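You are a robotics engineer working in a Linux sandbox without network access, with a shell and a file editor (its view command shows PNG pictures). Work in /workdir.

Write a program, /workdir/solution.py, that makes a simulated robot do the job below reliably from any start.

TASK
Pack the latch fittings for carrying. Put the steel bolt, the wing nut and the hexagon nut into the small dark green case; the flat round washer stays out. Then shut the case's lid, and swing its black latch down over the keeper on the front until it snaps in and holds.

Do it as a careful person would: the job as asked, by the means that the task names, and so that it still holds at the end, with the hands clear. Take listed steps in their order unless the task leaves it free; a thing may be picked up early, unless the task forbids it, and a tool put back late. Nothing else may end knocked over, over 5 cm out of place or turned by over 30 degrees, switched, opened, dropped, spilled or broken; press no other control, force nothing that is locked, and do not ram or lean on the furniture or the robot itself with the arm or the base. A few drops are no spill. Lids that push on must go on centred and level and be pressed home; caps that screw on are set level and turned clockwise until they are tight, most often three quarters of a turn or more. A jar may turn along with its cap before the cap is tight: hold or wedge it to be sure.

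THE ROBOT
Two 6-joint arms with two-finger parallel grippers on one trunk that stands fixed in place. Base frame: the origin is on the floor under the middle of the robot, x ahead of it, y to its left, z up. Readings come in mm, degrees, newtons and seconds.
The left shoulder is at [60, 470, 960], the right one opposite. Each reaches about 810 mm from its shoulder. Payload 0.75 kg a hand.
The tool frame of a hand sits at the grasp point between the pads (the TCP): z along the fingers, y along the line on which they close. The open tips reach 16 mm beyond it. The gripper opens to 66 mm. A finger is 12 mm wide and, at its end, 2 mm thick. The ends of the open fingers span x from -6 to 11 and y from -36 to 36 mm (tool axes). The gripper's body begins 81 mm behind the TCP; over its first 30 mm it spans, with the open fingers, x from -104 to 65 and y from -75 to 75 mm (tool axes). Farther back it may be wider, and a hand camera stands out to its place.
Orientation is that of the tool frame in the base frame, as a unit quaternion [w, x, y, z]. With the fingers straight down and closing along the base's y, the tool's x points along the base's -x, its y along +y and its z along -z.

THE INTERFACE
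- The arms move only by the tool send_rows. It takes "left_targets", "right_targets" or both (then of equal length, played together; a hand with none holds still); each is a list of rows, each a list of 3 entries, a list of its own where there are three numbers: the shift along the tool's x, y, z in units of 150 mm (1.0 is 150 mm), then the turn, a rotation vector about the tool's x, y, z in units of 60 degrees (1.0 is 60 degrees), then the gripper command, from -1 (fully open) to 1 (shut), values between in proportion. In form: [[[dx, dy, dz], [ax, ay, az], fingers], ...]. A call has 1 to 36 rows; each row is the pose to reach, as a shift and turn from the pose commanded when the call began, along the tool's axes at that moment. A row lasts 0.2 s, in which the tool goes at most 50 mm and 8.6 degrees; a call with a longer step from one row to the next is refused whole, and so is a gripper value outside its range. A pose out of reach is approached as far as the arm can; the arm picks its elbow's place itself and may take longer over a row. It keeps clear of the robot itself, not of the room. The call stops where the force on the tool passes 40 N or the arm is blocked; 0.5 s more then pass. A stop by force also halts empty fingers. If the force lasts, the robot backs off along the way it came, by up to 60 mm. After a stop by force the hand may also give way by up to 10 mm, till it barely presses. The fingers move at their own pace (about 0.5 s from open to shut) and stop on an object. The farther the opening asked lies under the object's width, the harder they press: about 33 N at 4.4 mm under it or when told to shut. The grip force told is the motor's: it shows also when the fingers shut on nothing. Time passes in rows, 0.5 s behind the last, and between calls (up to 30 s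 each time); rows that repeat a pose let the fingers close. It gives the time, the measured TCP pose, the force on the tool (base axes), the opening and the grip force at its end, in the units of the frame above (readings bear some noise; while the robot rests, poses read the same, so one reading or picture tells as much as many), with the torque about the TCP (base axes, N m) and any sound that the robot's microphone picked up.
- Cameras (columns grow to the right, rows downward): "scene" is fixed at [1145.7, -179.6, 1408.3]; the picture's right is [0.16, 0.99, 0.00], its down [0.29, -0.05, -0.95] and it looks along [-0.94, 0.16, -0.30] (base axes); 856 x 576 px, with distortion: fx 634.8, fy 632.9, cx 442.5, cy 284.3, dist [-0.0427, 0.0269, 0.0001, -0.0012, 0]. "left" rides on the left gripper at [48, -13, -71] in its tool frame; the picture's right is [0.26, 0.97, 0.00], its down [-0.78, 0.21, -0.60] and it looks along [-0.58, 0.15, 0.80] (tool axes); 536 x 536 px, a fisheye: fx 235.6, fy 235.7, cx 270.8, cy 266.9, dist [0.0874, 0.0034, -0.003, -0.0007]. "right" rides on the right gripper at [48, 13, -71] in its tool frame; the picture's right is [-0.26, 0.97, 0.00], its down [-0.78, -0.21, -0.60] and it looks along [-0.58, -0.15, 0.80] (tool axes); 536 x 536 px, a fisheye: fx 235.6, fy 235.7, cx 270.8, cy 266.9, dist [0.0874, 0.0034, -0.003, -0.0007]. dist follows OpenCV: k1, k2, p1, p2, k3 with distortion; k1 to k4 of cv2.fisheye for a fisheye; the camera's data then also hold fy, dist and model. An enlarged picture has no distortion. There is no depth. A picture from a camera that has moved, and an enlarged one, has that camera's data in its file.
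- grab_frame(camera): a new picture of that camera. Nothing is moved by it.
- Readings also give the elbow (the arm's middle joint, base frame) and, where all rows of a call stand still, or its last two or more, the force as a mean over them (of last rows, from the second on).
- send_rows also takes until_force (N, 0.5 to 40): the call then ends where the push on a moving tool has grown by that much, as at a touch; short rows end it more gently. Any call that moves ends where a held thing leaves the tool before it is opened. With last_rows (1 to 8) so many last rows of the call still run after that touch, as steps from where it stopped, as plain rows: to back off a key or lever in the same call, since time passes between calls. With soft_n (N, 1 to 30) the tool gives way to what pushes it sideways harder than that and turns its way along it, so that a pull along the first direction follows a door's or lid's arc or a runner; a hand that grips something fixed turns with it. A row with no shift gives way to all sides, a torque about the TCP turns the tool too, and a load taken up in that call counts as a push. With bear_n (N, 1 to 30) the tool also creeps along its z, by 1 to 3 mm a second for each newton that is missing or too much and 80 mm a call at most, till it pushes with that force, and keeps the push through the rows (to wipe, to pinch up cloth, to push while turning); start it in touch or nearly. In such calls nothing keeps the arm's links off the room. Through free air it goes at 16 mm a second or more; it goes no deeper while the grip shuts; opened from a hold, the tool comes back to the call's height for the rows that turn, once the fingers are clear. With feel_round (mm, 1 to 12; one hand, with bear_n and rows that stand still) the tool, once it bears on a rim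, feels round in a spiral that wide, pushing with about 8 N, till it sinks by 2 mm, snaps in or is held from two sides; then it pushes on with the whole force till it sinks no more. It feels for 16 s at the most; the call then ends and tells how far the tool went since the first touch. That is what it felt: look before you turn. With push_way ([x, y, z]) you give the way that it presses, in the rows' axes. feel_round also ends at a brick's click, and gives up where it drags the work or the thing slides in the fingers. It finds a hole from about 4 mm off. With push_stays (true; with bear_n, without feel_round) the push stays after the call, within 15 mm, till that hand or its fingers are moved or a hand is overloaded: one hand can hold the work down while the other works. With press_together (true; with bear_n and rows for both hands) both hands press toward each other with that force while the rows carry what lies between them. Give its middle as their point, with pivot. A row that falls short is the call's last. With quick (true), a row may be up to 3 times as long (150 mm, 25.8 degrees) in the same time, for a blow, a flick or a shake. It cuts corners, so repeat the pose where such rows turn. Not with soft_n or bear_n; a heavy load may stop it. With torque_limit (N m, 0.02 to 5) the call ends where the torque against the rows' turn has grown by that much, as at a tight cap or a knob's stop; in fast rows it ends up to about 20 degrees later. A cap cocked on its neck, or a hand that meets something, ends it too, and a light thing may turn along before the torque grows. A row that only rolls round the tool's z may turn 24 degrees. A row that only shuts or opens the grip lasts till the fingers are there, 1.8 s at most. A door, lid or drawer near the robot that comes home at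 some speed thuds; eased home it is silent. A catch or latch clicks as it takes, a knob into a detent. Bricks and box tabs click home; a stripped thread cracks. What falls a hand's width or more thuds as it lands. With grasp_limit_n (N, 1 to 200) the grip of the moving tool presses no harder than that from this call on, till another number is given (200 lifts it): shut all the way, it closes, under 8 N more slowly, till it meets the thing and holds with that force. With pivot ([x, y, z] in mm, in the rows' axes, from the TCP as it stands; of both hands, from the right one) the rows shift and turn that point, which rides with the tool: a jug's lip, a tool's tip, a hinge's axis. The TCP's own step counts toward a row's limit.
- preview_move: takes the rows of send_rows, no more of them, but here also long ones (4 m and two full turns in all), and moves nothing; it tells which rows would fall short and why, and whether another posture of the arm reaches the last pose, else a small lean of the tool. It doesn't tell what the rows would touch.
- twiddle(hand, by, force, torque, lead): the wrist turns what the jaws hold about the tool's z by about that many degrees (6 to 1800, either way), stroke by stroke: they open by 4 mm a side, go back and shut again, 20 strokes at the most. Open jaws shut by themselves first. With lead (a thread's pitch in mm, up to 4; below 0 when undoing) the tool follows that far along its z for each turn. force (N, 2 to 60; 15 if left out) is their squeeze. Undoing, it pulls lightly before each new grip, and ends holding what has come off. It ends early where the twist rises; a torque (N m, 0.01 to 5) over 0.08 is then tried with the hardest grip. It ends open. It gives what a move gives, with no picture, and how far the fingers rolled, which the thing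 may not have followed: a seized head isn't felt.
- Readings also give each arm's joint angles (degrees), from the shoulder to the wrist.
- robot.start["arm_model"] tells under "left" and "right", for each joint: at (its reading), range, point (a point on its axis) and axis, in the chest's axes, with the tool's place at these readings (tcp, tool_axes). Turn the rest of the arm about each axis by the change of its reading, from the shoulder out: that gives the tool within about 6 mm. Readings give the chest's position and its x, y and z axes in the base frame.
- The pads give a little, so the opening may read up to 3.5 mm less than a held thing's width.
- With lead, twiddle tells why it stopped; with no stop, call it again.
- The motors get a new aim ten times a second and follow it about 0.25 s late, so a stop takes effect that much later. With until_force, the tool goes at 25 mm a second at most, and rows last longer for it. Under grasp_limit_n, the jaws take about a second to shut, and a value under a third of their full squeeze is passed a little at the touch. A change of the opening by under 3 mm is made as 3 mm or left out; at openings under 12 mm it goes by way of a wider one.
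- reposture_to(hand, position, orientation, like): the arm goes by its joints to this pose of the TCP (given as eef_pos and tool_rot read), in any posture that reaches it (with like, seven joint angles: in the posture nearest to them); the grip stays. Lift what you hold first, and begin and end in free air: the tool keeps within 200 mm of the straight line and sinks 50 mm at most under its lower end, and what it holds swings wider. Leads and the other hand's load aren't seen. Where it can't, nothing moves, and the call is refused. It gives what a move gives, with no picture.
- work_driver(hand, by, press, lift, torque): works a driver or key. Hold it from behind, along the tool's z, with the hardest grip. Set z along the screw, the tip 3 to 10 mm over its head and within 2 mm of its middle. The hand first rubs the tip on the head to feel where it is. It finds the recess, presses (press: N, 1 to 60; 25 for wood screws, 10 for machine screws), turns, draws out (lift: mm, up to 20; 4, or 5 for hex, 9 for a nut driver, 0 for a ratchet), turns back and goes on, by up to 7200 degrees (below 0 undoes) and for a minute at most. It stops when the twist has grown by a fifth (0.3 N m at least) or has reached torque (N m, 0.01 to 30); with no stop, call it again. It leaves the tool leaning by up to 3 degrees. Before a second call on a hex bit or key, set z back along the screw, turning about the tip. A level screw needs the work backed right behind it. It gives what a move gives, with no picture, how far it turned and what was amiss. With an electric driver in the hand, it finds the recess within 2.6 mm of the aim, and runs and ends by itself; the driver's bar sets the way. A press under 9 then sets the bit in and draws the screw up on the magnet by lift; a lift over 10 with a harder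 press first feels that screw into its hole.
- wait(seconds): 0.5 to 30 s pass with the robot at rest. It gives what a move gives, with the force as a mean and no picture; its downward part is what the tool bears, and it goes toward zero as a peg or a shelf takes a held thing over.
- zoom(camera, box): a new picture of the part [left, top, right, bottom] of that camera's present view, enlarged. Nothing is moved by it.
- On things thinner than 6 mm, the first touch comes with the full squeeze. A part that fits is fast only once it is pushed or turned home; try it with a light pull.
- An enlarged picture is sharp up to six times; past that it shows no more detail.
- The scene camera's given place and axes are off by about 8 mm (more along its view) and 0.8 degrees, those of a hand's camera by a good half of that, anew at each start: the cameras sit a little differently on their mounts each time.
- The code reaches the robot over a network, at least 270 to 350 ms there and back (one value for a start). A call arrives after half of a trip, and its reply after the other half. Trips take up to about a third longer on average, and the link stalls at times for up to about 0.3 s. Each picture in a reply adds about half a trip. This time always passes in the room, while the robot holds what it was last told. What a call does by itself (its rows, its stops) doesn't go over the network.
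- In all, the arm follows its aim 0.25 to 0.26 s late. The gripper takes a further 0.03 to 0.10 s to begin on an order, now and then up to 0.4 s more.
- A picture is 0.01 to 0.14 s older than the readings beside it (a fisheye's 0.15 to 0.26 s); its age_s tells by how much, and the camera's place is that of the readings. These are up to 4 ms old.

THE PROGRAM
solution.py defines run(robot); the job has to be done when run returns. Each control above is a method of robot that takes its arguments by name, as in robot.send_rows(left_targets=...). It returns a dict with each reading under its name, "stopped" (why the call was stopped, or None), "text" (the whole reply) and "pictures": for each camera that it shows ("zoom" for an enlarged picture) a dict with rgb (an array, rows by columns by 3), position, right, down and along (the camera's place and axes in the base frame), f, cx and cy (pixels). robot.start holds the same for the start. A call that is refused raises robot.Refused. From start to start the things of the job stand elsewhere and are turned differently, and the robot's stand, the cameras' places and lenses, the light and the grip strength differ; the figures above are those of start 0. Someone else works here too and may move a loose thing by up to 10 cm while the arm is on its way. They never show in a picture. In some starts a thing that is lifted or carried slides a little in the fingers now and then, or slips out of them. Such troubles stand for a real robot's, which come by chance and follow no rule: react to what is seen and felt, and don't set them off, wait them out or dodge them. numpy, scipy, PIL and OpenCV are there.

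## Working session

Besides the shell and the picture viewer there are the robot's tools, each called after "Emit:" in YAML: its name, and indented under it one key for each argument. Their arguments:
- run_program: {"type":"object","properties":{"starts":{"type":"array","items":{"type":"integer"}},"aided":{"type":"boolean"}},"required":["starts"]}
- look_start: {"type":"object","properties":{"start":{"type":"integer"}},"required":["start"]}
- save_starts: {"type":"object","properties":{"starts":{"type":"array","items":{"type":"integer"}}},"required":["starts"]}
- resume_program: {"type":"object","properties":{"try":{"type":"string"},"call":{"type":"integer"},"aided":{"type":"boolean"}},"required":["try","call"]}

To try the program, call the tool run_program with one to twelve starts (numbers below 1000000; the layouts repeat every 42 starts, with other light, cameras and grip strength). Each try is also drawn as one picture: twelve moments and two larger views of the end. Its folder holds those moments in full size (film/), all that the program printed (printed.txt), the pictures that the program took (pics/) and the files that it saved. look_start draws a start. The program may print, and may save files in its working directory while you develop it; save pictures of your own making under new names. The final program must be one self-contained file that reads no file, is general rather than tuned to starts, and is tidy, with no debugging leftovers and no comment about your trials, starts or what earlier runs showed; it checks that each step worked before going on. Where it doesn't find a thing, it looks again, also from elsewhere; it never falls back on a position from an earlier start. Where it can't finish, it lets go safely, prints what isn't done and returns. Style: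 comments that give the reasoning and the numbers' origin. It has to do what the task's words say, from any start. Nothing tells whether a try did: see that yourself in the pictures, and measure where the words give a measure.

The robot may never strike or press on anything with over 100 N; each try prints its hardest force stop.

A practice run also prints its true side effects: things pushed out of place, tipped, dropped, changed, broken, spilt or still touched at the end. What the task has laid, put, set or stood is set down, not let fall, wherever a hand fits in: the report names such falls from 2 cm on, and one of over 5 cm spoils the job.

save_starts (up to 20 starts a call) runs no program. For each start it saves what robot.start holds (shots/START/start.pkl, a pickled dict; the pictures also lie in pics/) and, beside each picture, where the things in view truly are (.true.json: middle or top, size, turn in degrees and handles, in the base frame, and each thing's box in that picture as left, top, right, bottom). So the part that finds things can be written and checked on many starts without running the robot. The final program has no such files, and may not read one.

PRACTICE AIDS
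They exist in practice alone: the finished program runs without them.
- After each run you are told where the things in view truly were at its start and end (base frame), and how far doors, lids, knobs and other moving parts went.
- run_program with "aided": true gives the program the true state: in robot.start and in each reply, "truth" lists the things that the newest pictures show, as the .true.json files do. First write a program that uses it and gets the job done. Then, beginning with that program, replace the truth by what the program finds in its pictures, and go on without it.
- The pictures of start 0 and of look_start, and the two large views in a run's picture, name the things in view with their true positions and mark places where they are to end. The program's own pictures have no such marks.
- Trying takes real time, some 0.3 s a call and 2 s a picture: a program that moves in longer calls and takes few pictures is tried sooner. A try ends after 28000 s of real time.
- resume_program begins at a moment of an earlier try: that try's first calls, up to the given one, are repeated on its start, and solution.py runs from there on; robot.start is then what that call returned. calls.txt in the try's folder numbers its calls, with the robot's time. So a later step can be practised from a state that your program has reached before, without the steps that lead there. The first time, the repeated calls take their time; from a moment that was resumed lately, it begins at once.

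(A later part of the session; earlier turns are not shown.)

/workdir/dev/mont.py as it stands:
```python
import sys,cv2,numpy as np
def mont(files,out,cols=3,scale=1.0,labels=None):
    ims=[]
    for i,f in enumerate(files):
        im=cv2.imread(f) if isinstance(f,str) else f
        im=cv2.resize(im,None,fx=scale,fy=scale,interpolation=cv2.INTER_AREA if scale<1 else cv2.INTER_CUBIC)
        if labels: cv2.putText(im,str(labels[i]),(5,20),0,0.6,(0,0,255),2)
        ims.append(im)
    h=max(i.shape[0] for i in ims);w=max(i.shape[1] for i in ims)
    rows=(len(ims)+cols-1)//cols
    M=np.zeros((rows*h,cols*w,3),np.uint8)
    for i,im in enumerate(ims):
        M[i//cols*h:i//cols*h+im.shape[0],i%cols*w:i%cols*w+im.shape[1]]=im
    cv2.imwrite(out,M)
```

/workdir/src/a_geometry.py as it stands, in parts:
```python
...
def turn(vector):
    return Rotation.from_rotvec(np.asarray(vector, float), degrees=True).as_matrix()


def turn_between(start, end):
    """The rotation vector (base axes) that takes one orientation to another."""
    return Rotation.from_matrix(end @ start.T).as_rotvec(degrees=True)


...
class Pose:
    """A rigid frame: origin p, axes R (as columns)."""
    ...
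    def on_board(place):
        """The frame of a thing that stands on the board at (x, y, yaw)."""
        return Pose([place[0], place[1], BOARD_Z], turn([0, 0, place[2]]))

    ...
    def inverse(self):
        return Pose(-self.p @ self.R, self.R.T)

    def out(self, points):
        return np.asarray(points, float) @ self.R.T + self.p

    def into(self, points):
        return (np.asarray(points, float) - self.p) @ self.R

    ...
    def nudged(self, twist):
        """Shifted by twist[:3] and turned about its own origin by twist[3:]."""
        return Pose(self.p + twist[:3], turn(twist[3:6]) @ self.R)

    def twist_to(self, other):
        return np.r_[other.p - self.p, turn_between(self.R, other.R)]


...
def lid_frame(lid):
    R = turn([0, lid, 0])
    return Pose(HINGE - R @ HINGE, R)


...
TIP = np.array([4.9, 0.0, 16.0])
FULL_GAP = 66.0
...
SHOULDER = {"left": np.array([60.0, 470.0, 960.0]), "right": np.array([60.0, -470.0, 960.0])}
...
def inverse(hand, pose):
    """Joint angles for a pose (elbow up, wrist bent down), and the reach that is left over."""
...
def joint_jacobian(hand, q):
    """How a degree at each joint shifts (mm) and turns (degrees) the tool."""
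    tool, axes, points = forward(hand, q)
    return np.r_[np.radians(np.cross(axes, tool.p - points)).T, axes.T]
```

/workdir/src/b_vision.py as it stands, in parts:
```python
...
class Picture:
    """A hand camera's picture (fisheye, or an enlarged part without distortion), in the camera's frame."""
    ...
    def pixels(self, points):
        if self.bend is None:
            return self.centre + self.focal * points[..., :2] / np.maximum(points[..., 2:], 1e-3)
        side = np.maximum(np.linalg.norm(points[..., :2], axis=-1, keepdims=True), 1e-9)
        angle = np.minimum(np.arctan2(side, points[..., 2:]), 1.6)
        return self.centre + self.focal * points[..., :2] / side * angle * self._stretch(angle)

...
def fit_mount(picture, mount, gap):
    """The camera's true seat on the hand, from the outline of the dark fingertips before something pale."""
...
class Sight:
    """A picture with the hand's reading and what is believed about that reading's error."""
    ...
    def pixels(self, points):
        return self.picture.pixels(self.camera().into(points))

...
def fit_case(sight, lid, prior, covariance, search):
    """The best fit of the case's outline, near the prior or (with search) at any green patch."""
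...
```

```bash
cd /workdir/src; cat > d_robot.py <<'E'


# ---------------------------------------------------------------------------
# The robot: what is believed about its errors, and how its arms are moved
# ---------------------------------------------------------------------------

class Belief:
    """A Kalman filter for the case's place and for the error in each arm's readings.

    An arm's error is taken as fixed offsets of its joints plus a remainder at the tool, which drifts
    as the arm moves. State: the case (x, y, yaw), then per arm 6 offsets and 6 for the remainder.
    """
    FIRST = {"left": 3, "right": 15}

    def __init__(self):
        arm = [0.7, 1.2, 1.2, 2, 2, 3] + [4, 4, 4, 0.6, 0.6, 0.6]      # gives the stated 2 to 6 degrees
        self.mean = np.r_[450.0, 0, 0, np.zeros(24)]
        self.covariance = np.diag(np.r_[300, 300, 30, arm, arm] ** 2.0)

    @property
    def case(self):
        return Pose.on_board(self.mean[:3])

    def selector(self, hand, reading):
        """The map from the state to this reading's error (6) and the case's place (3)."""
        first, H = self.FIRST[hand], np.zeros((9, len(self.mean)))
        H[:6, first:first + 6] = joint_jacobian(hand, inverse(hand, reading)[0])
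        H[:6, first + 6:first + 12] = np.eye(6)
        H[6:, :3] = np.eye(3)
        return H

    def error(self, hand, reading):
        return self.selector(hand, reading)[:6] @ self.mean

    def drift(self, hand, twist):
        # Between looks 250 mm apart the remainder changes by about 3 mm and half a degree.
        share = min(1.0, 0.05 + np.linalg.norm(twist * [1, 1, 1, 3, 3, 3]) / 250)
        index = self.FIRST[hand] + 6 + np.arange(6)
        self.covariance[index, index] += share * np.array([3, 3, 3, 0.5, 0.5, 0.5]) ** 2

    def loosen_case(self, shift, yaw):
        self.covariance[[0, 1, 2], [0, 1, 2]] += np.array([shift, shift, yaw], float) ** 2

    def absorb(self, H, mean, covariance):
        """Takes over a fit that began from this belief's prior for H @ state."""
        prior = H @ self.covariance @ H.T
        gain = self.covariance @ H.T @ np.linalg.inv(prior)
        self.mean = self.mean + gain @ (mean - H @ self.mean)
        self.covariance = self.covariance - gain @ (prior - covariance) @ gain.T
        self.covariance = (self.covariance + self.covariance.T) / 2


class Link:
    """The connection to the robot; it keeps the newest readings."""

    def __init__(self, robot):
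        self.robot, self.readings = robot, robot.start

    def send_rows(self, **arguments):
        self.readings = self.robot.send_rows(**arguments)
        return self.readings


class Arm:
    """One arm. Poses given to it are true poses; it allows for the believed error of its readings."""

    def __init__(self, link, belief, hand):
        self.link, self.belief, self.hand = link, belief, hand
        self.command = self.home = self.last_look = self.reading
        self.mount = self.reading.inverse() @ Picture(link.readings["pictures"][hand]).told
        self.opening = FULL_GAP

    @property
    def reading(self):
        w, x, y, z = self.link.readings[self.hand + "_tool_rot"]
        return Pose(self.link.readings[self.hand + "_eef_pos"], Rotation.from_quat([x, y, z, w]).as_matrix())

    @property
    def pose(self):
        return self.reading.nudged(self.belief.error(self.hand, self.reading))

    @property
    def gap(self):
        return self.link.readings[self.hand + "_finger_gap"]

    def aim(self, pose):
        """The reading at which the tool truly has this pose."""
        aim = pose
        for _ in range(2):
            aim = pose.nudged(-self.belief.error(self.hand, aim))
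        return aim

    def play(self, commands, rest=0, **options):
        """Sends poses as rows, 0.2 s apart. Returns why the robot stopped early, or None."""
        commands = list(commands) + list(commands[-1:]) * rest
        while commands:
            rows = []
            for pose in commands[:36]:
                step = self.command.inverse() @ pose
                rotation = turn_between(np.eye(3), step.R)
                if np.linalg.norm(rotation) > 150:      # a rotation vector folds over at half a turn
                    break
                rows.append([(step.p / 150).tolist(), (rotation / 60).tolist(), 1 - 2 * self.opening / FULL_GAP])
            reply = self.link.send_rows(**{self.hand + "_targets": rows}, **options)
            if reply["stopped"]:
                self.command = self.reading
                return reply["stopped"]
            self.command, commands = commands[len(rows) - 1], commands[len(rows):]
        return None

    def command_to(self, goal, speed, rest=0, **options):
        """A straight move with a soft start and end; the rows stay under the robot's 50 mm and 8.6 degrees."""
        twist = self.command.twist_to(goal)
        count = int(np.ceil(max(np.linalg.norm(twist[:3]) / (0.2 * speed), np.linalg.norm(twist[3:]) / 4.5, 1)))
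        shares = (1 - np.cos(np.linspace(0, np.pi, count + 1)[1:])) / 2
        return self.play([self.command.nudged(share * twist) for share in shares], rest, **options)

    def glide(self, pose, speed=120, **options):
        return self.command_to(self.aim(pose), speed, **options)

    def step(self, pose, speed=60, **options):
        """Like glide, but keeps the lead that the command has over the soft joints."""
        return self.command_to(self.command.nudged(self.reading.twist_to(self.aim(pose))), speed, **options)

    def settle(self, pose, tolerance=2.0):
        """Takes up what the joints trail behind their command."""
        for _ in range(4):
            miss = self.pose.twist_to(pose)
            if np.linalg.norm(miss[:3]) < tolerance or self.step(pose, rest=1):
                break

    def set_opening(self, opening, **options):
        self.opening = float(np.clip(opening, 0, FULL_GAP))
        self.play([self.command], rest=3, **options)

    def sight(self, data):
        self.belief.drift(self.hand, self.last_look.twist_to(self.reading))
        self.last_look = self.reading
        H = self.belief.selector(self.hand, self.reading)[:6]
        return Sight(Picture(data), self.reading, self.mount, self.gap, H @ self.belief.mean, H @ self.belief.covariance @ H.T)

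    def look(self):
        return self.sight(self.link.robot.grab_frame(camera=self.hand)["pictures"][self.hand])
E
cat > ../dev/devlog.py <<'E'


import pickle, time
np.set_printoptions(linewidth=200, suppress=True, precision=1)
class Rec:
    """dev only: records calls"""
    def __init__(s, robot):
        s.r=robot; s.start=robot.start; s.Refused=robot.Refused; s.log=[('start',{},robot.start)]; s.truth=robot.start.get('truth',[])
    def __getattr__(s, name):
        def call(**kw):
            o=getattr(s.r,name)(**kw); s.log.append((name,kw,o)); s.truth=o.get('truth') or s.truth
            return o
        return call
    def save(s): pickle.dump(s.log,open('log.pkl','wb'))
    def T(s,n):
        m=[t for t in s.truth if t['name']==n]; return m[0] if m else {}
    def state(s):
        c=s.T('small case'); return f"case {c.get('centre')} yaw {c.get('yaw')} tilt {c.get('tilt')} lid {s.T('small case lid').get('now')} latch {s.T('small case latch').get('now')}"
def extra(o):
    known=('clock','left_','right_','chest','left joints','right joints')
    return [l for l in o['text'].split('\n') if not l.startswith(known)]
DOWN=np.diag([-1.,1,-1])
def pointing(az,tilt,roll=0): return turn([0,0,az])@turn([0,-tilt,0])@DOWN@turn([0,0,roll])
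def at_tip(p,R): return Pose(np.array(p)-R@TIP,R)
def azimuth(h,p): d=np.array(p)-SHOULDER[h]; return np.degrees(np.arctan2(d[1],d[0]))
def see_case(arm,lid=105,search=False):
    s=arm.look(); B=arm.belief; H=B.selector(arm.hand,arm.reading); y=H@B.mean
    f=fit_case(s,lid,y,H@B.covariance@H.T,search)
    print('see',arm.hand,f.found,f.seen,(f.params-y),B.mean[:3])
    if f.found>60 and f.share>.5: B.absorb(H,f.params,f.covariance)
def prepare(arm,c):
    sg=1 if arm.hand=='left' else -1
    p=[c[0]-130,c[1]+sg*170,1050]; arm.glide(Pose(p,pointing(azimuth(arm.hand,p),10)),rest=1)
    s=arm.look(); f=fit_mount(s.picture,arm.mount,arm.gap); print('mount',f.params,f.share); arm.mount=arm.mount.nudged(f.params)
    p=[c[0]-120,c[1]+sg*200,1130]; arm.glide(Pose(p,pointing(azimuth(arm.hand,p),45)),rest=1); see_case(arm,search=True)
E
cat > ../dev/exp3.py <<'E'
def run(robot):
    robot=Rec(robot); link=Link(robot); B=Belief(); L=Arm(link,B,'left')
    c=robot.T('small case')['centre']; prepare(L,c)
    def P(p,az,tilt): return B.case@at_tip(p,pointing(az,tilt))
    def rep(t): print(t,B.case.into(L.pose.out(TIP)),'gap',L.gap,'F',np.round(link.readings['left_ft_force']),robot.state(),extra(link.readings))
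    def zs():
        p=Picture(robot.start['pictures']['scene']); u=p.pixels(p.told.into(B.case.out([0,0,130]))); h=p.focal[0]*170/np.linalg.norm(p.told.p-B.case.p)
        robot.zoom(camera='scene',box=[int(u[0]-h),int(u[1]-h),int(u[0]+h),int(u[1]+h)])
    L.glide(P([-20,20,240],-15,70),rest=1); see_case(L)
    L.glide(P([60,0,235],-15,70),rest=1); see_case(L); print(inverse('left',L.reading))
    g=np.array([128,0,212.]); L.glide(P(g,-15,70),60); L.settle(P(g,-15,70)); rep('at'); L.look(); zs()
    L.set_opening(0,grasp_limit_n=6); L.play([L.command],rest=4); rep('shut'); L.look()
    g0=lid_frame(105).into(g-[7,0,0])
    for a in (95,85,75,65):
        L.step(P(lid_frame(a).out(g0)+[7,0,0],-15,70),40); rep(a)
    L.look(); zs()
    L.set_opening(66); rep('open'); L.play([L.command],rest=5); rep('wait'); L.look(); zs()
    robot.save()
E
cd ..; cat src/a_geometry.py src/b_vision.py src/d_robot.py dev/devlog.py dev/exp3.py > solution.py
```

```text
(no output)
```

Emit:
run_program:
  starts: [23]
  aided: true

```text
start 23: the program ran to its end; ended at 39 s after 25 calls; force stops 0; side effects: bit case was pushed out of place; picture: runs/009_start23/film.png
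truly, at the start (base frame, mm): bolt middle [306.0, 244.0, 930.0], turned 66.0 degrees; small case middle [410.0, 49.0, 958.0], turned -92.0 degrees; wing nut middle [501.0, -112.0, 931.0], turned -122.0 degrees; nut middle [501.0, 167.0, 925.0], turned 30.0 degrees; small case lid middle [513.0, 46.0, 1054.0], turned to 105.0 degrees (shut 0.0, open 105.0); small case latch middle [531.0, 45.0, 1139.0], turned to 80.0 degrees (shut 0.0, open 80.0); glue spreader middle [575.0, 605.0, 1021.0], turned -65.0 degrees; used sanding disc middle [535.0, 455.0, 851.0], turned -90.0 degrees; grinder pad middle [535.0, 455.0, 844.0], turned to 0.0 degrees (shut 0.0, open 360.0); cut-off glue bottle middle [575.0, 605.0, 885.0], turned -90.0 degrees; washer middle [500.0, -160.0, 922.0], turned -90.0 degrees; laminate chip middle [390.0, -315.0, 751.0], turned -30.0 degrees; laminate chip middle [475.0, 535.0, 751.0], turned -65.0 degrees
truly, at the end (base frame, mm): bolt middle [306.0, 244.0, 930.0], turned 66.0 degrees; small case middle [318.0, 49.0, 958.0], turned -92.0 degrees; wing nut middle [501.0, -112.0, 931.0], turned -122.0 degrees; nut middle [501.0, 167.0, 925.0], turned 30.0 degrees; small case lid middle [421.0, 45.0, 1054.0], turned to 105.0 degrees (shut 0.0, open 105.0); small case latch middle [439.0, 45.0, 1139.0], turned to 80.0 degrees (shut 0.0, open 80.0); washer middle [500.0, -160.0, 922.0], turned -90.0 degrees; laminated sleeve middle [483.0, 27.0, 835.0], turned -86.0 degrees; laminate chip middle [390.0, -315.0, 751.0], turned -30.0 degrees
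truly, parts that move: small case lid turns from 0 (shut) to 105 (open) degrees: 105 at the start, 102.4 to 105 on the way, 105 at the end; small case latch turns from 0 (shut) to 80 (open) degrees: 80 at the start, 80 to 80 on the way, 80 at the end; grinder pad turns from 0 (shut) to 360 (open) degrees: 0 at the start, 0 to 0 on the way, 0 at the end
mount [ 3.7 -0.9 -2.6 -0.  -0.2  0.1] 1.0
see left 393 419 [  2.2  -2.9  16.2  -2.7  -2.2   0.2 -25.6  51.2   0.3] [450.   0.   0.]
see left 230 262 [ -0.3 -11.   -9.3   2.3   1.1  -1.8   0.6  -8.5  -1.1] [424.4  51.2   0.3]
see left 111 112 [ 2.1 -0.7  0.5  0.4  0.4 -0.2 -0.3 -1.  -0.5] [425.   42.7  -0.8]
(array([-58.4,  14.8,  77. ,  64. ,  49. , -72.1]), np.float64(96.8650629581403))
at [128.   -0.5 211.6] gap 66.1 F [-13.  14.  -6.] case [410.0, 49.0, 958.0] yaw -92.0 tilt 0 lid 105.0 latch 80.0 []
shut [129.2  -0.7 212.8] gap 31.9 F [-10.  14.   0.] case [411.0, 50.0, 958.0] yaw -91.0 tilt 0 lid 105.0 latch 80.0 []
95 [111.3  -1.  211.5] gap 31.9 F [ 14. -15.   6.] case [393.0, 51.0, 958.0] yaw -92.0 tilt 0 lid 105.0 latch 80.0 []
85 [ 77.8  -2.3 211.6] gap 31.9 F [ 14. -16.   3.] case [360.0, 51.0, 959.0] yaw -92.0 tilt 0 lid 104.9 latch 80.0 []
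75 [ 51.7  -1.8 220.2] gap 31.9 F [ 12. -17.   2.] case [342.0, 48.0, 962.0] yaw -92.0 tilt 3 lid 104.7 latch 80.0 []
65 [ 28.9  -0.8 215.9] gap 31.9 F [ 11. -17.   2.] case [318.0, 49.0, 960.0] yaw -92.0 tilt 1 lid 102.4 latch 80.0 []
open [ 28.2  -0.1 217.8] gap 65.8 F [  7. -11.   0.] case [318.0, 49.0, 958.0] yaw -92.0 tilt 0 lid 105.0 latch 80.0 []
wait [ 28.2  -0.1 217.8] gap 65.8 F [  8. -12.  -0.] case [318.0, 49.0, 958.0] yaw -92.0 tilt 0 lid 105.0 latch 80.0 []
```

```bash
cd /workdir/dev; ls ../runs/009_start23/pics | grep png; python3 -c "
from mont import *
import glob
f=sorted(glob.glob('../runs/009_start23/pics/*.png'))[6:]
F=[cv2.imread(x) for x in f]; F=[(255*(x/255.)**.65).astype(np.uint8) for x in F]; F=[x if x.shape[1]<600 else x[:536,160:696] for x in F]
mont(F,'m0.png',4,0.8,[x.split('/')[-1] for x in f])"
```

```text
000_left.png
000_right.png
000_scene.png
002_left.png
005_left.png
007_left.png
010_left.png
014_left.png
015_zoom.png
019_left.png
025_left.png
026_zoom.png
030_left.png
031_zoom.png
```

View /workdir/dev/m0.png

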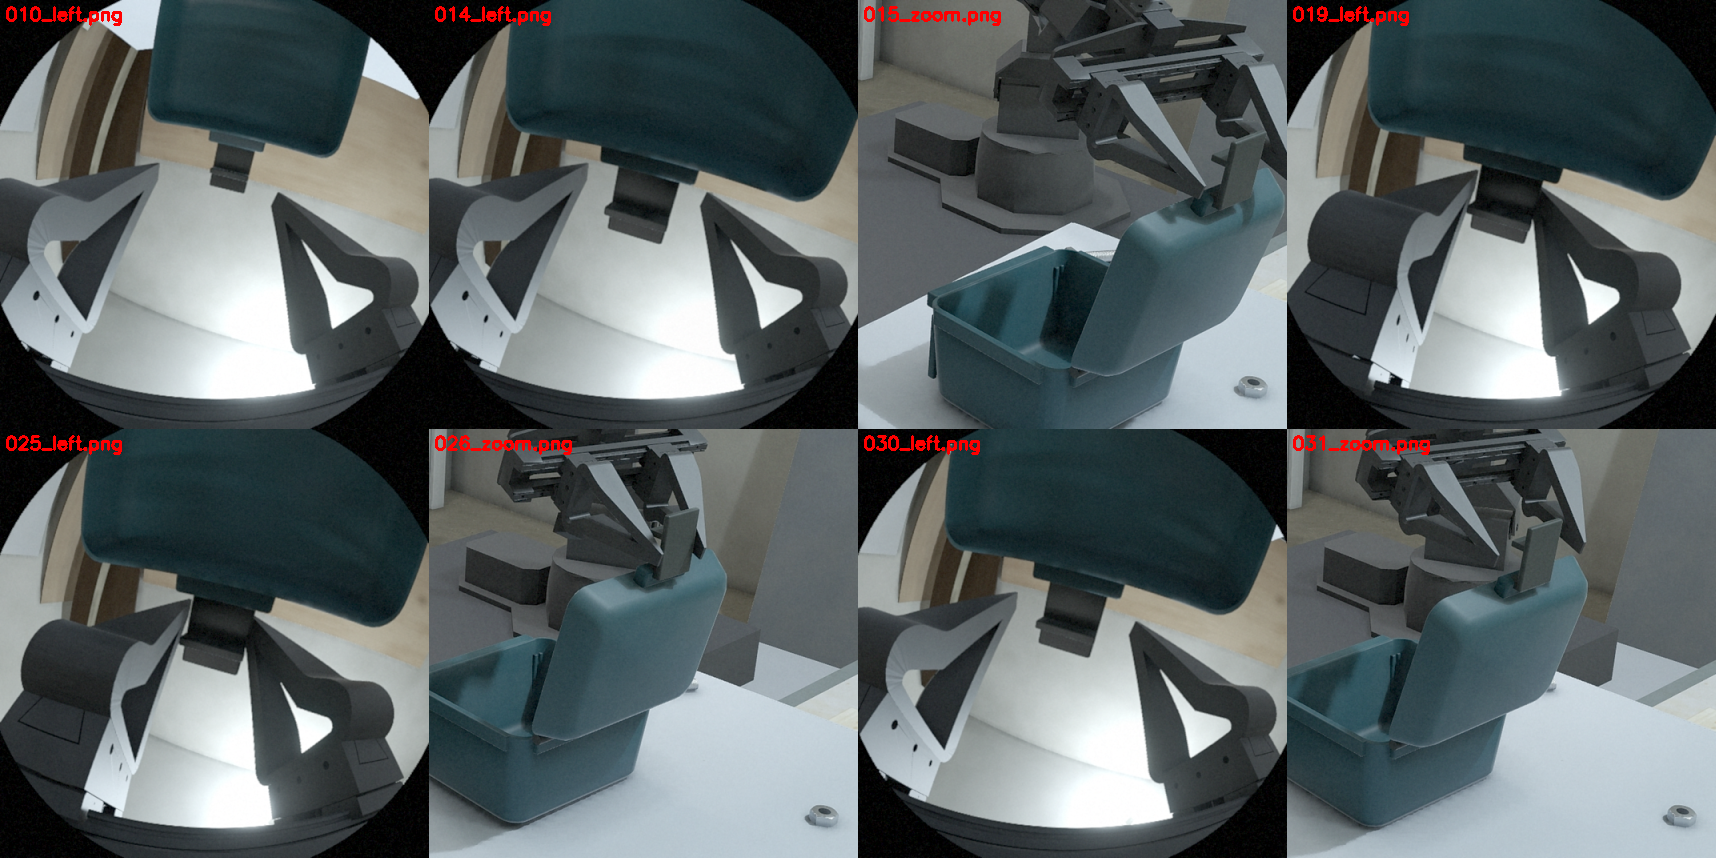

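```bash
cd /workdir && ls . src dev runs && cat src/a_geometry.py
```

```text
.:
dev
pics
runs
shots
solution.py
src
start0

dev:
armerr.pkl
armerr.py
armfit.py
base.py
casefit.pkl
devlog.py
exp1.py
exp2.py
exp3.py
fitcase.py
fitfinger.py
geo.py
grid.py
latchm.py
m0.png
m1.png
mont.py
t_case.py
t_lag.py
table.py

runs:
002_start1
005_start21
006_start13
006_start26
006_start38
007_start0
008_start17
008_start23
008_start4
009_start23

src:
a_geometry.py
b_vision.py
d_robot.py
import cv2
import numpy as np
from scipy.spatial import ConvexHull
from scipy.spatial.transform import Rotation

# ---------------------------------------------------------------------------
# Frames and shapes. Lengths are in mm, angles in degrees.
# ---------------------------------------------------------------------------

BOARD_Z = 921.0     # top of the white work board; each look corrects the hand's height over it
UP = np.array([0.0, 0.0, 1.0])


def turn(vector):
    return Rotation.from_rotvec(np.asarray(vector, float), degrees=True).as_matrix()


def turn_between(start, end):
    """The rotation vector (base axes) that takes one orientation to another."""
    return Rotation.from_matrix(end @ start.T).as_rotvec(degrees=True)


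def unit(v):
    v = np.asarray(v, float)
    return v / (np.linalg.norm(v, axis=-1, keepdims=True) + 1e-12)


def wrap(angle, period=360.0):
    return (angle + period / 2) % period - period / 2


class Pose:
    """A rigid frame: origin p, axes R (as columns)."""

    def __init__(self, p, R):
        self.p, self.R = np.array(p, float), np.array(R, float)

    @staticmethod
    def on_board(place):
        """The frame of a thing that stands on the board at (x, y, yaw)."""
        return Pose([place[0], place[1], BOARD_Z], turn([0, 0, place[2]]))

    def __matmul__(self, other):
        return Pose(self.out(other.p), self.R @ other.R)

    def inverse(self):
        return Pose(-self.p @ self.R, self.R.T)

    def out(self, points):
        return np.asarray(points, float) @ self.R.T + self.p

    def into(self, points):
        return (np.asarray(points, float) - self.p) @ self.R

    def shifted(self, shift):
        return Pose(self.p + shift, self.R)

    def nudged(self, twist):
        """Shifted by twist[:3] and turned about its own origin by twist[3:]."""
        return Pose(self.p + twist[:3], turn(twist[3:6]) @ self.R)

    def twist_to(self, other):
        return np.r_[other.p - self.p, turn_between(self.R, other.R)]


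class Solid:
    """A convex piece of a model, able to tell its outline from any viewpoint."""

    def __init__(self, points):
        self.points = np.asarray(points, float)
        hull = ConvexHull(self.points)
        self.faces = hull.equations
        self.planes = np.unique(hull.equations.round(4), axis=0)
        edges = np.array([(corners[k - 1], corners[k - 2], i, j)
                          for i, (corners, beside) in enumerate(zip(hull.simplices, hull.neighbors))
                          for k, j in enumerate(beside)
                          if j > i and self.faces[i, :3] @ self.faces[j, :3] < 0.99999])
        self.ends, self.sides = self.points[edges[:, :2]], edges[:, 2:]

    def rim(self, eye, step):
        """Points on the outline, with the direction along it and the one out of the piece."""
        facing = self.faces[:, :3] @ eye + self.faces[:, 3] > 0
        on_rim = facing[self.sides[:, 0]] != facing[self.sides[:, 1]]
        ends, sides = self.ends[on_rim], self.sides[on_rim]
        reach = np.r_[0, np.cumsum(np.linalg.norm(ends[:, 1] - ends[:, 0], axis=1))]
        at = np.arange(step / 2, reach[-1], step)
        edge = np.searchsorted(reach, at) - 1
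        along = unit(ends[edge, 1] - ends[edge, 0])
        points = ends[edge, 0] + along * (at - reach[edge])[:, None]
        outward = unit(np.cross(along, points - eye))
        outward *= np.sign(np.sum(outward * self.faces[sides[edge], :3].sum(1), 1))[:, None]
        return points, along, outward

    def entry(self, eye, points):
        """Where the ray from the eye through each point enters the piece: 1 at the point, inf if it misses."""
        rate = (points - eye) @ self.planes[:, :3].T
        at = -(self.planes[:, :3] @ eye + self.planes[:, 3]) / np.where(np.abs(rate) < 1e-9, 1e-9, rate)
        enters = np.where(rate < 0, at, 0).max(1)
        return np.where(enters < np.where(rate >= 0, at, np.inf).min(1), enters, np.inf)


def first_entry(solids, eye, points):
    return np.min([np.full(len(points), np.inf)] + [s.entry(eye, points) for s in solids], axis=0)


def outline(solids, eye, step):
    """The outline of several pieces together, as an array of (point, along, outward)."""
    pieces = []
    for solid in solids:
        rim = np.stack(solid.rim(eye, step), 1)
        others = [s for s in solids if s is not solid]
        pieces.append(rim[np.isinf(first_entry(others, eye, rim[:, 0] + 0.3 * step * rim[:, 2]))])
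    return np.concatenate(pieces)


def box(x0, x1, y0, y1, z0, z1):
    return np.array([(x, y, z) for x in (x0, x1) for y in (y0, y1) for z in (z0, z1)], float)


def rounded_rectangle(x0, x1, half_width, radius, z):
    y = half_width - radius
    corners = ((x1 - radius, y, 0), (x0 + radius, y, 90), (x0 + radius, -y, 180), (x1 - radius, -y, 270))
    return [(cx + radius * np.cos(a), cy + radius * np.sin(a), z)
            for cx, cy, start in corners for a in np.radians(start + np.linspace(0, 90, 5))]


def shell(z_rim, z_end, taper, fillet):
    """One half of the case: a rounded tray that narrows from its rim to its closed end."""
    points = rounded_rectangle(-55.6, 65, 75.1, 14.5, z_rim)
    for a in np.radians([0, 30, 60, 90]):
        cut = fillet * (1 - np.cos(a))
        z = z_end + np.sign(z_rim - z_end) * fillet * (1 - np.sin(a))
        points += rounded_rectangle(-55.6 + taper + cut, 65 - taper - cut, 75.1 - taper - cut, 14.5 - cut, z)
    return np.array(points)


# The case, measured on enlarged pictures. Its frame stands on the board under its middle, with x
# from the keeper to the hinge. Lid and latch are given as they lie when shut.
HINGE = np.array([69.0, 0.0, 76.0])
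LATCH_PIVOT = np.array([-61.0, 0.0, 86.0])
LID_OPEN, LATCH_OPEN = 105.0, 80.0
RIM_Z, LID_TOP_Z, FLOOR_Z = 75.0, 101.0, 3.0
BODY = [Solid(p) for p in (
    shell(RIM_Z, 0, 5.3, 7.4),
    box(-65, -50, -63, 63, 64, RIM_Z),              # the keeper
    box(-43, 53, -77.6, 77.6, 63.5, RIM_Z),         # ledges along the sides
    box(-56, -50, 63, 67.5, 12, 62), box(-56, -50, -67.5, -63, 12, 62))]   # ribs on the front
LID = [shell(75.8, LID_TOP_Z, 6.6, 12), box(-64.6, -50, -21.5, 21.5, 81, 90)]
LATCH = [box(-71, -67.3, -16, 16, 43, 87.5), box(-67.3, -57.5, -16, 16, 56, 59)]


def lid_frame(lid):
    R = turn([0, lid, 0])
    return Pose(HINGE - R @ HINGE, R)


def latch_frame(lid, latch):
    R = turn([0, latch, 0])
    return lid_frame(lid) @ Pose(LATCH_PIVOT - R @ LATCH_PIVOT, R)


def case_solids(lid):
    return BODY + [Solid(lid_frame(lid).out(p)) for p in LID]


def latch_solids(lid, latch):
    return [Solid(latch_frame(lid, latch).out(p)) for p in LATCH]


# A finger in the tool frame, measured on the hand cameras' pictures: sections (z, x from, x to,
# y from, y to), with y counted outward from the pad. The middle of the tips lies beside the TCP.
FINGER = np.array([(16, -0.1, 9.8, 0.2, 1.9), (-24, -14, 18.5, 3.6, 19.3), (-54, -26, 27, 4, 27), (-70, -26, 24, 4, 27)])
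TIP = np.array([4.9, 0.0, 16.0])
FULL_GAP = 66.0


def finger_solids(gap, sections):
    return [Solid([(x, side * (gap / 2 + y), z) for z, x0, x1, y0, y1 in sections for x in (x0, x1) for y in (y0, y1)])
            for side in (1, -1)]


# ---------------------------------------------------------------------------
# The arms: links of 306, 300 and 200 mm with a spherical wrist, as in the robot's arm model.
# Joint angles are counted as for the right arm; the third, fixed joint is left out.
# ---------------------------------------------------------------------------

SHOULDER = {"left": np.array([60.0, 470.0, 960.0]), "right": np.array([60.0, -470.0, 960.0])}
UPPER_ARM, FOREARM, WRIST_TO_TCP = np.array([60.0, 0.0, 300.0]), 300.0, 200.0
TOOL_ON_WRIST = np.array([[0.0, 0, 1], [0, 1, 0], [-1, 0, 0]])


def forward(hand, q):
    """The tool's pose, and the axis and a point of each joint."""
    p, R, axes, points = SHOULDER[hand], np.eye(3), [], []
    links = ((2, q[0], 0), (1, q[1], UPPER_ARM), (1, q[2] - 90, [FOREARM, 0, 0]),
             (0, q[3], 0), (1, q[4], 0), (0, q[5], [WRIST_TO_TCP, 0, 0]))
    for axis, angle, link in links:
        axes.append(R[:, axis])
        points.append(p)
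        R = R @ turn(np.eye(3)[axis] * angle)
        p = p + R @ (np.zeros(3) + link)
    return Pose(p, R @ TOOL_ON_WRIST), np.array(axes), np.array(points)


def inverse(hand, pose):
    """Joint angles for a pose (elbow up, wrist bent down), and the reach that is left over."""
    wrist = pose.p - WRIST_TO_TCP * pose.R[:, 2] - SHOULDER[hand]
    upper, span = np.linalg.norm(UPPER_ARM), np.linalg.norm(wrist)
    spare = upper + FOREARM - span
    span = min(span, upper + FOREARM - 1e-3)
    rise = np.degrees(np.arctan2(wrist[2], np.hypot(wrist[0], wrist[1])))
    at_shoulder = np.degrees(np.arccos(np.clip((upper ** 2 + span ** 2 - FOREARM ** 2) / (2 * upper * span), -1, 1)))
    at_wrist = np.degrees(np.arccos(np.clip((FOREARM ** 2 + span ** 2 - upper ** 2) / (2 * FOREARM * span), -1, 1)))
    q0 = np.degrees(np.arctan2(wrist[1], wrist[0]))
    q1 = np.degrees(np.arctan2(UPPER_ARM[2], UPPER_ARM[0])) - rise - at_shoulder
    forearm_dip = at_wrist - rise
    M = (turn([0, 0, q0]) @ turn([0, forearm_dip, 0])).T @ pose.R @ TOOL_ON_WRIST.T
    wrist_angles = np.degrees([np.arctan2(M[1, 0], -M[2, 0]), np.arccos(np.clip(M[0, 0], -1, 1)),
                               np.arctan2(M[0, 1], M[0, 2])])
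    return np.r_[q0, q1, forearm_dip - q1 + 90, wrist_angles], spare


def joint_jacobian(hand, q):
    """How a degree at each joint shifts (mm) and turns (degrees) the tool."""
    tool, axes, points = forward(hand, q)
    return np.r_[np.radians(np.cross(axes, tool.p - points)).T, axes.T]
```

```bash
cd /workdir && cat src/b_vision.py
```

```text
# ---------------------------------------------------------------------------
# Pictures, and fitting a model's edges to them
# ---------------------------------------------------------------------------

class Picture:
    """A hand camera's picture (fisheye, or an enlarged part without distortion), in the camera's frame."""

    def __init__(self, data):
        self.rgb = np.asarray(data["rgb"], np.float32)
        self.focal = np.array([data["f"], data.get("fy", data["f"])], float)
        self.centre = np.array([data["cx"], data["cy"]], float)
        self.bend = np.array(data["dist"], float) if data.get("model") == "fisheye" else None
        axes = np.array([data["right"], data["down"], data["along"]], float).T
        self.told = Pose(data["position"], Rotation.from_matrix(axes).as_matrix())
        self.size = np.array(self.rgb.shape[1::-1])

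    def _stretch(self, angle):
        return 1 + sum(k * angle ** (2 * i + 2) for i, k in enumerate(self.bend))

    def pixels(self, points):
        if self.bend is None:
            return self.centre + self.focal * points[..., :2] / np.maximum(points[..., 2:], 1e-3)
        side = np.maximum(np.linalg.norm(points[..., :2], axis=-1, keepdims=True), 1e-9)
        angle = np.minimum(np.arctan2(side, points[..., 2:]), 1.6)
        return self.centre + self.focal * points[..., :2] / side * angle * self._stretch(angle)

    def rays(self, pixels):
        xy = (np.asarray(pixels, float) - self.centre) / self.focal
        if self.bend is None:
            return unit(np.concatenate([xy, np.ones_like(xy[..., :1])], -1))
        angle = radius = np.maximum(np.linalg.norm(xy, axis=-1, keepdims=True), 1e-9)
        for _ in range(8):
            angle = radius / self._stretch(angle)
        return np.concatenate([xy / radius * np.sin(angle), np.cos(angle)], -1)

    def shows(self, pixels, border=4):
        inside = np.all((pixels > border) & (pixels < self.size - 1 - border), axis=-1)
        if self.bend is not None:       # the fisheye's round image ends 1.21 focal lengths from its middle
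            inside &= np.linalg.norm(pixels - self.centre, axis=-1) < 1.21 * self.focal[0] - border
        return inside


def sample(image, pixels):
    pixels = np.asarray(pixels, np.float32)
    rows = pixels.reshape(-1, pixels.shape[-2], 2)
    values = cv2.remap(image, rows, None, cv2.INTER_LINEAR, borderMode=cv2.BORDER_REPLICATE)
    return values.reshape(pixels.shape[:-1] + image.shape[2:])


def blurred(image, sigma):
    return cv2.GaussianBlur(image, (0, 0), sigma)


def drawn(picture, view, edges):
    """Pixels of edge points and their outward directions; `view` takes the model into the camera's frame."""
    at = picture.pixels(view.out(edges[:, 0]))
    along = unit(picture.pixels(view.out(edges[:, 0] + 0.1 * edges[:, 1])) - at)
    normal = along[:, ::-1] * [1, -1]
    outward = picture.pixels(view.out(edges[:, 0] + 0.1 * edges[:, 2])) - at
    return at, normal * np.sign(np.sum(normal * outward, 1))[:, None]


class Fit:
    """Fits parameters so that a model's edges lie on a picture's edges, within a Gaussian prior.

    view_of(params) is the model's frame as the camera sees it, edges_of(params) gives its visible
    edges, and strength(pixels, normals) tells how much a place looks like such an edge (over 1: it
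    does). The search across each edge narrows through `reaches` (pixels).
    """

    def __init__(self, picture, view_of, edges_of, strength, prior, covariance, start, reaches):
        self.params = np.array(start, float)
        self.covariance, self.found, self.seen = covariance, 0, 0
        weight = np.linalg.inv(covariance)
        for reach in reaches:
            edges = edges_of(self.params)
            if len(edges) < 10:
                self.found = 0
                return
            at, normal = drawn(picture, view_of(self.params), edges)
            steps = np.linspace(-reach, reach, 8 * int(np.ceil(min(reach, 6))) + 1)
            score = strength(at[:, None] + steps[:, None] * normal[:, None], normal[:, None])
            best = (score * (1 - 0.4 * (steps / reach) ** 2)).argmax(1)
            miss = steps[best]
            visible = picture.shows(at)
            usable = visible & (score.max(1) > 1) & (np.abs(miss) < reach)
            slope = np.stack([np.sum((picture.pixels(view_of(self.params + d).out(edges[:, 0])) - at) * normal, 1)
                              for d in 0.01 * np.eye(len(prior))], 1) / 0.01
            # Neighbouring edge points err together, so all of them count as about 40 measurements.
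            trust = min(1.0, 40 / max(usable.sum(), 1)) / (0.25 * reach) ** 2
            change = np.zeros(len(prior))
            for _ in range(4):
                w = trust * usable / (1 + ((miss - slope @ change) / (0.4 * reach)) ** 2) ** 2
                self.covariance = np.linalg.inv(weight + slope.T @ (slope * w[:, None]))
                change = self.covariance @ (slope.T @ (w * miss) + weight @ (prior - self.params))
            self.params += change
            self.pixels = at
            self.on_edge = usable & (np.abs(miss - slope @ change) < 0.5 * reach)
            self.found, self.seen = int(self.on_edge.sum()), int(visible.sum())
        self.surprise = float((self.params - prior) @ weight @ (self.params - prior))

    @property
    def share(self):
        return self.found / max(self.seen, 1)


def grid(*axes):
    return np.stack(np.meshgrid(*axes, indexing="ij"), -1).reshape(-1, len(axes))


def fit_mount(picture, mount, gap):
    """The camera's true seat on the hand, from the outline of the dark fingertips before something pale."""
    gray = blurred(picture.rgb.mean(2), 0.7)
    tips = finger_solids(gap, FINGER[:2])

    def edges_of(params):
        edges = outline(tips, mount.p + params[:3], 1.0)
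        return edges[edges[:, 0, 2] > -20]      # not the cut end of the model

    def strength(at, normal):
        return (sample(gray, at + normal) - sample(gray, at - normal)) / 15

    shifts = grid(*[np.arange(-14, 14.1, step) for step in (1, 1, 2)])
    edges = edges_of(np.zeros(6))[::3]
    inside, outside = (sample(np.log(gray + 15), picture.pixels(mount.into(edges[:, 0] + d * edges[:, 2] - shifts[:, None])))
                       for d in (-1.2, 1.2))
    start = np.r_[shifts[np.clip(outside - inside, -0.5, 0.5).sum(1).argmax()], 0, 0, 0]
    spread = np.array([4, 4, 4, 0.3, 0.3, 0.3])     # the mounting tolerance that the robot's data sheet gives
    return Fit(picture, lambda params: mount.nudged(params).inverse(), edges_of, strength,
               np.zeros(6), np.diag(spread ** 2), start, (6, 4, 3, 2, 2))


class Sight:
    """A picture with the hand's reading and what is believed about that reading's error."""

    def __init__(self, picture, reading, mount, gap, error, covariance):
        self.picture, self.reading, self.mount = picture, reading, mount
        self.error, self.covariance = error, covariance
        self.fingers = finger_solids(gap, FINGER + [0, -1.5, 1.5, -1.5, 1.5]) + [Solid(box(-30, 30, -80, 80, -110, -64))]

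    def camera(self, error=None):
        return self.reading.nudged(self.error if error is None else error) @ self.mount

    def view(self, params):
        """params: the reading's error (6), then a thing's place on the board (3)."""
        return self.camera(params[:6]).inverse() @ Pose.on_board(params[6:9])

    def past_fingers(self, points):
        """Which points (camera frame) the hand itself doesn't hide."""
        return first_entry(self.fingers, self.mount.p, self.mount.out(points)) > 1

    def board_points(self, pixels, height=0.0):
        camera = self.camera()
        rays = self.picture.rays(pixels) @ camera.R.T
        return camera.p + rays * (camera.p[2] - BOARD_Z - height) / np.maximum(-rays[..., 2:], 0.02)

    def pixels(self, points):
        return self.picture.pixels(self.camera().into(points))

    def board_colour(self):
        """The colour that the white board has in this picture."""
        points = self.camera().into(grid(np.arange(280, 660, 12), np.arange(-220, 260, 12), [BOARD_Z]))
        at = self.picture.pixels(points)
        at = at[self.picture.shows(at)]
        colours = sample(self.picture.rgb, at) if len(at) > 20 else self.picture.rgb[::8, ::8].reshape(-1, 3)
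        level = colours.sum(1)
        return np.median(colours[level >= np.percentile(level, 60)], 0)

    def greenness(self):
        """1 on the case's blue-green, 0 on greys and wood, whatever the camera's colour cast."""
        white = self.board_colour()
        r, g, b = np.moveaxis(blurred(self.picture.rgb, 0.9) * white.mean() / white + 4, 2, 0)
        return np.clip((np.minimum(g, 1.15 * b) / r - 1.15) / 0.25, 0, 1).astype(np.float32)


def case_starts(sight, green, solids, around, yaws, reach):
    """The likeliest places of the case near a guess: green inside its outline and none outside."""
    soft = blurred(green, 2.5)
    shifts = grid(*[np.arange(-reach, reach + 1, 6)] * 2, [0])
    found = []
    for yaw in yaws:
        frame = Pose.on_board([*around, yaw])
        edges = outline(solids, frame.into(sight.camera().p), 10)
        inside, outside = (sight.pixels(frame.out(edges[:, 0] + d * edges[:, 2]) + shifts[:, None]) for d in (-7, 7))
        score = ((sample(soft, inside) - sample(soft, outside)) * sight.picture.shows(inside)).sum(1)
        found.append((score.max(), [*(around + shifts[score.argmax(), :2]), yaw]))
    return [place for _, place in sorted(found, reverse=True)[:2]]


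def fit_case(sight, lid, prior, covariance, search):
    """The best fit of the case's outline, near the prior or (with search) at any green patch."""
    picture, solids = sight.picture, case_solids(lid)
    green, tone = sight.greenness(), np.sqrt(blurred(picture.rgb, 0.6))

    def edges_of(params):
        view = sight.view(params)
        edges = outline(solids, view.inverse().p, 3.0)
        return edges[sight.past_fingers(view.out(edges[:, 0]))]

    def strength(at, normal):
        ends_here = np.clip(sample(green, at - 2.5 * normal) - sample(green, at + 2.5 * normal), 0, 0.6)
        return 5 * ends_here * np.linalg.norm(sample(tone, at + 0.75 * normal) - sample(tone, at - 0.75 * normal), axis=-1)

    if search:
        joined = cv2.morphologyEx((green > 0.6).astype(np.uint8), cv2.MORPH_OPEN, np.ones((5, 5)))
        count, _, stats, middles = cv2.connectedComponentsWithStats(cv2.dilate(joined, np.ones((9, 9))))
        patches = [i for i in 1 + np.argsort(-stats[1:, cv2.CC_STAT_AREA])[:3] if stats[i, cv2.CC_STAT_AREA] > 800]
        starts = [place for i in patches for place in case_starts(
            sight, green, solids, sight.board_points(middles[i], RIM_Z)[:2] - [30, 0], np.arange(-40, 41, 8), 130)]
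    else:
        starts = [prior[6:]] + case_starts(sight, green, solids, prior[6:8], [prior[8]], 24)
    fits = [Fit(picture, sight.view, edges_of, strength, prior, covariance, np.r_[prior[:6], start],
                (14, 10, 8, 6, 4, 3, 2, 2)) for start in starts]
    return max(fits, key=lambda fit: fit.found, default=None)
```

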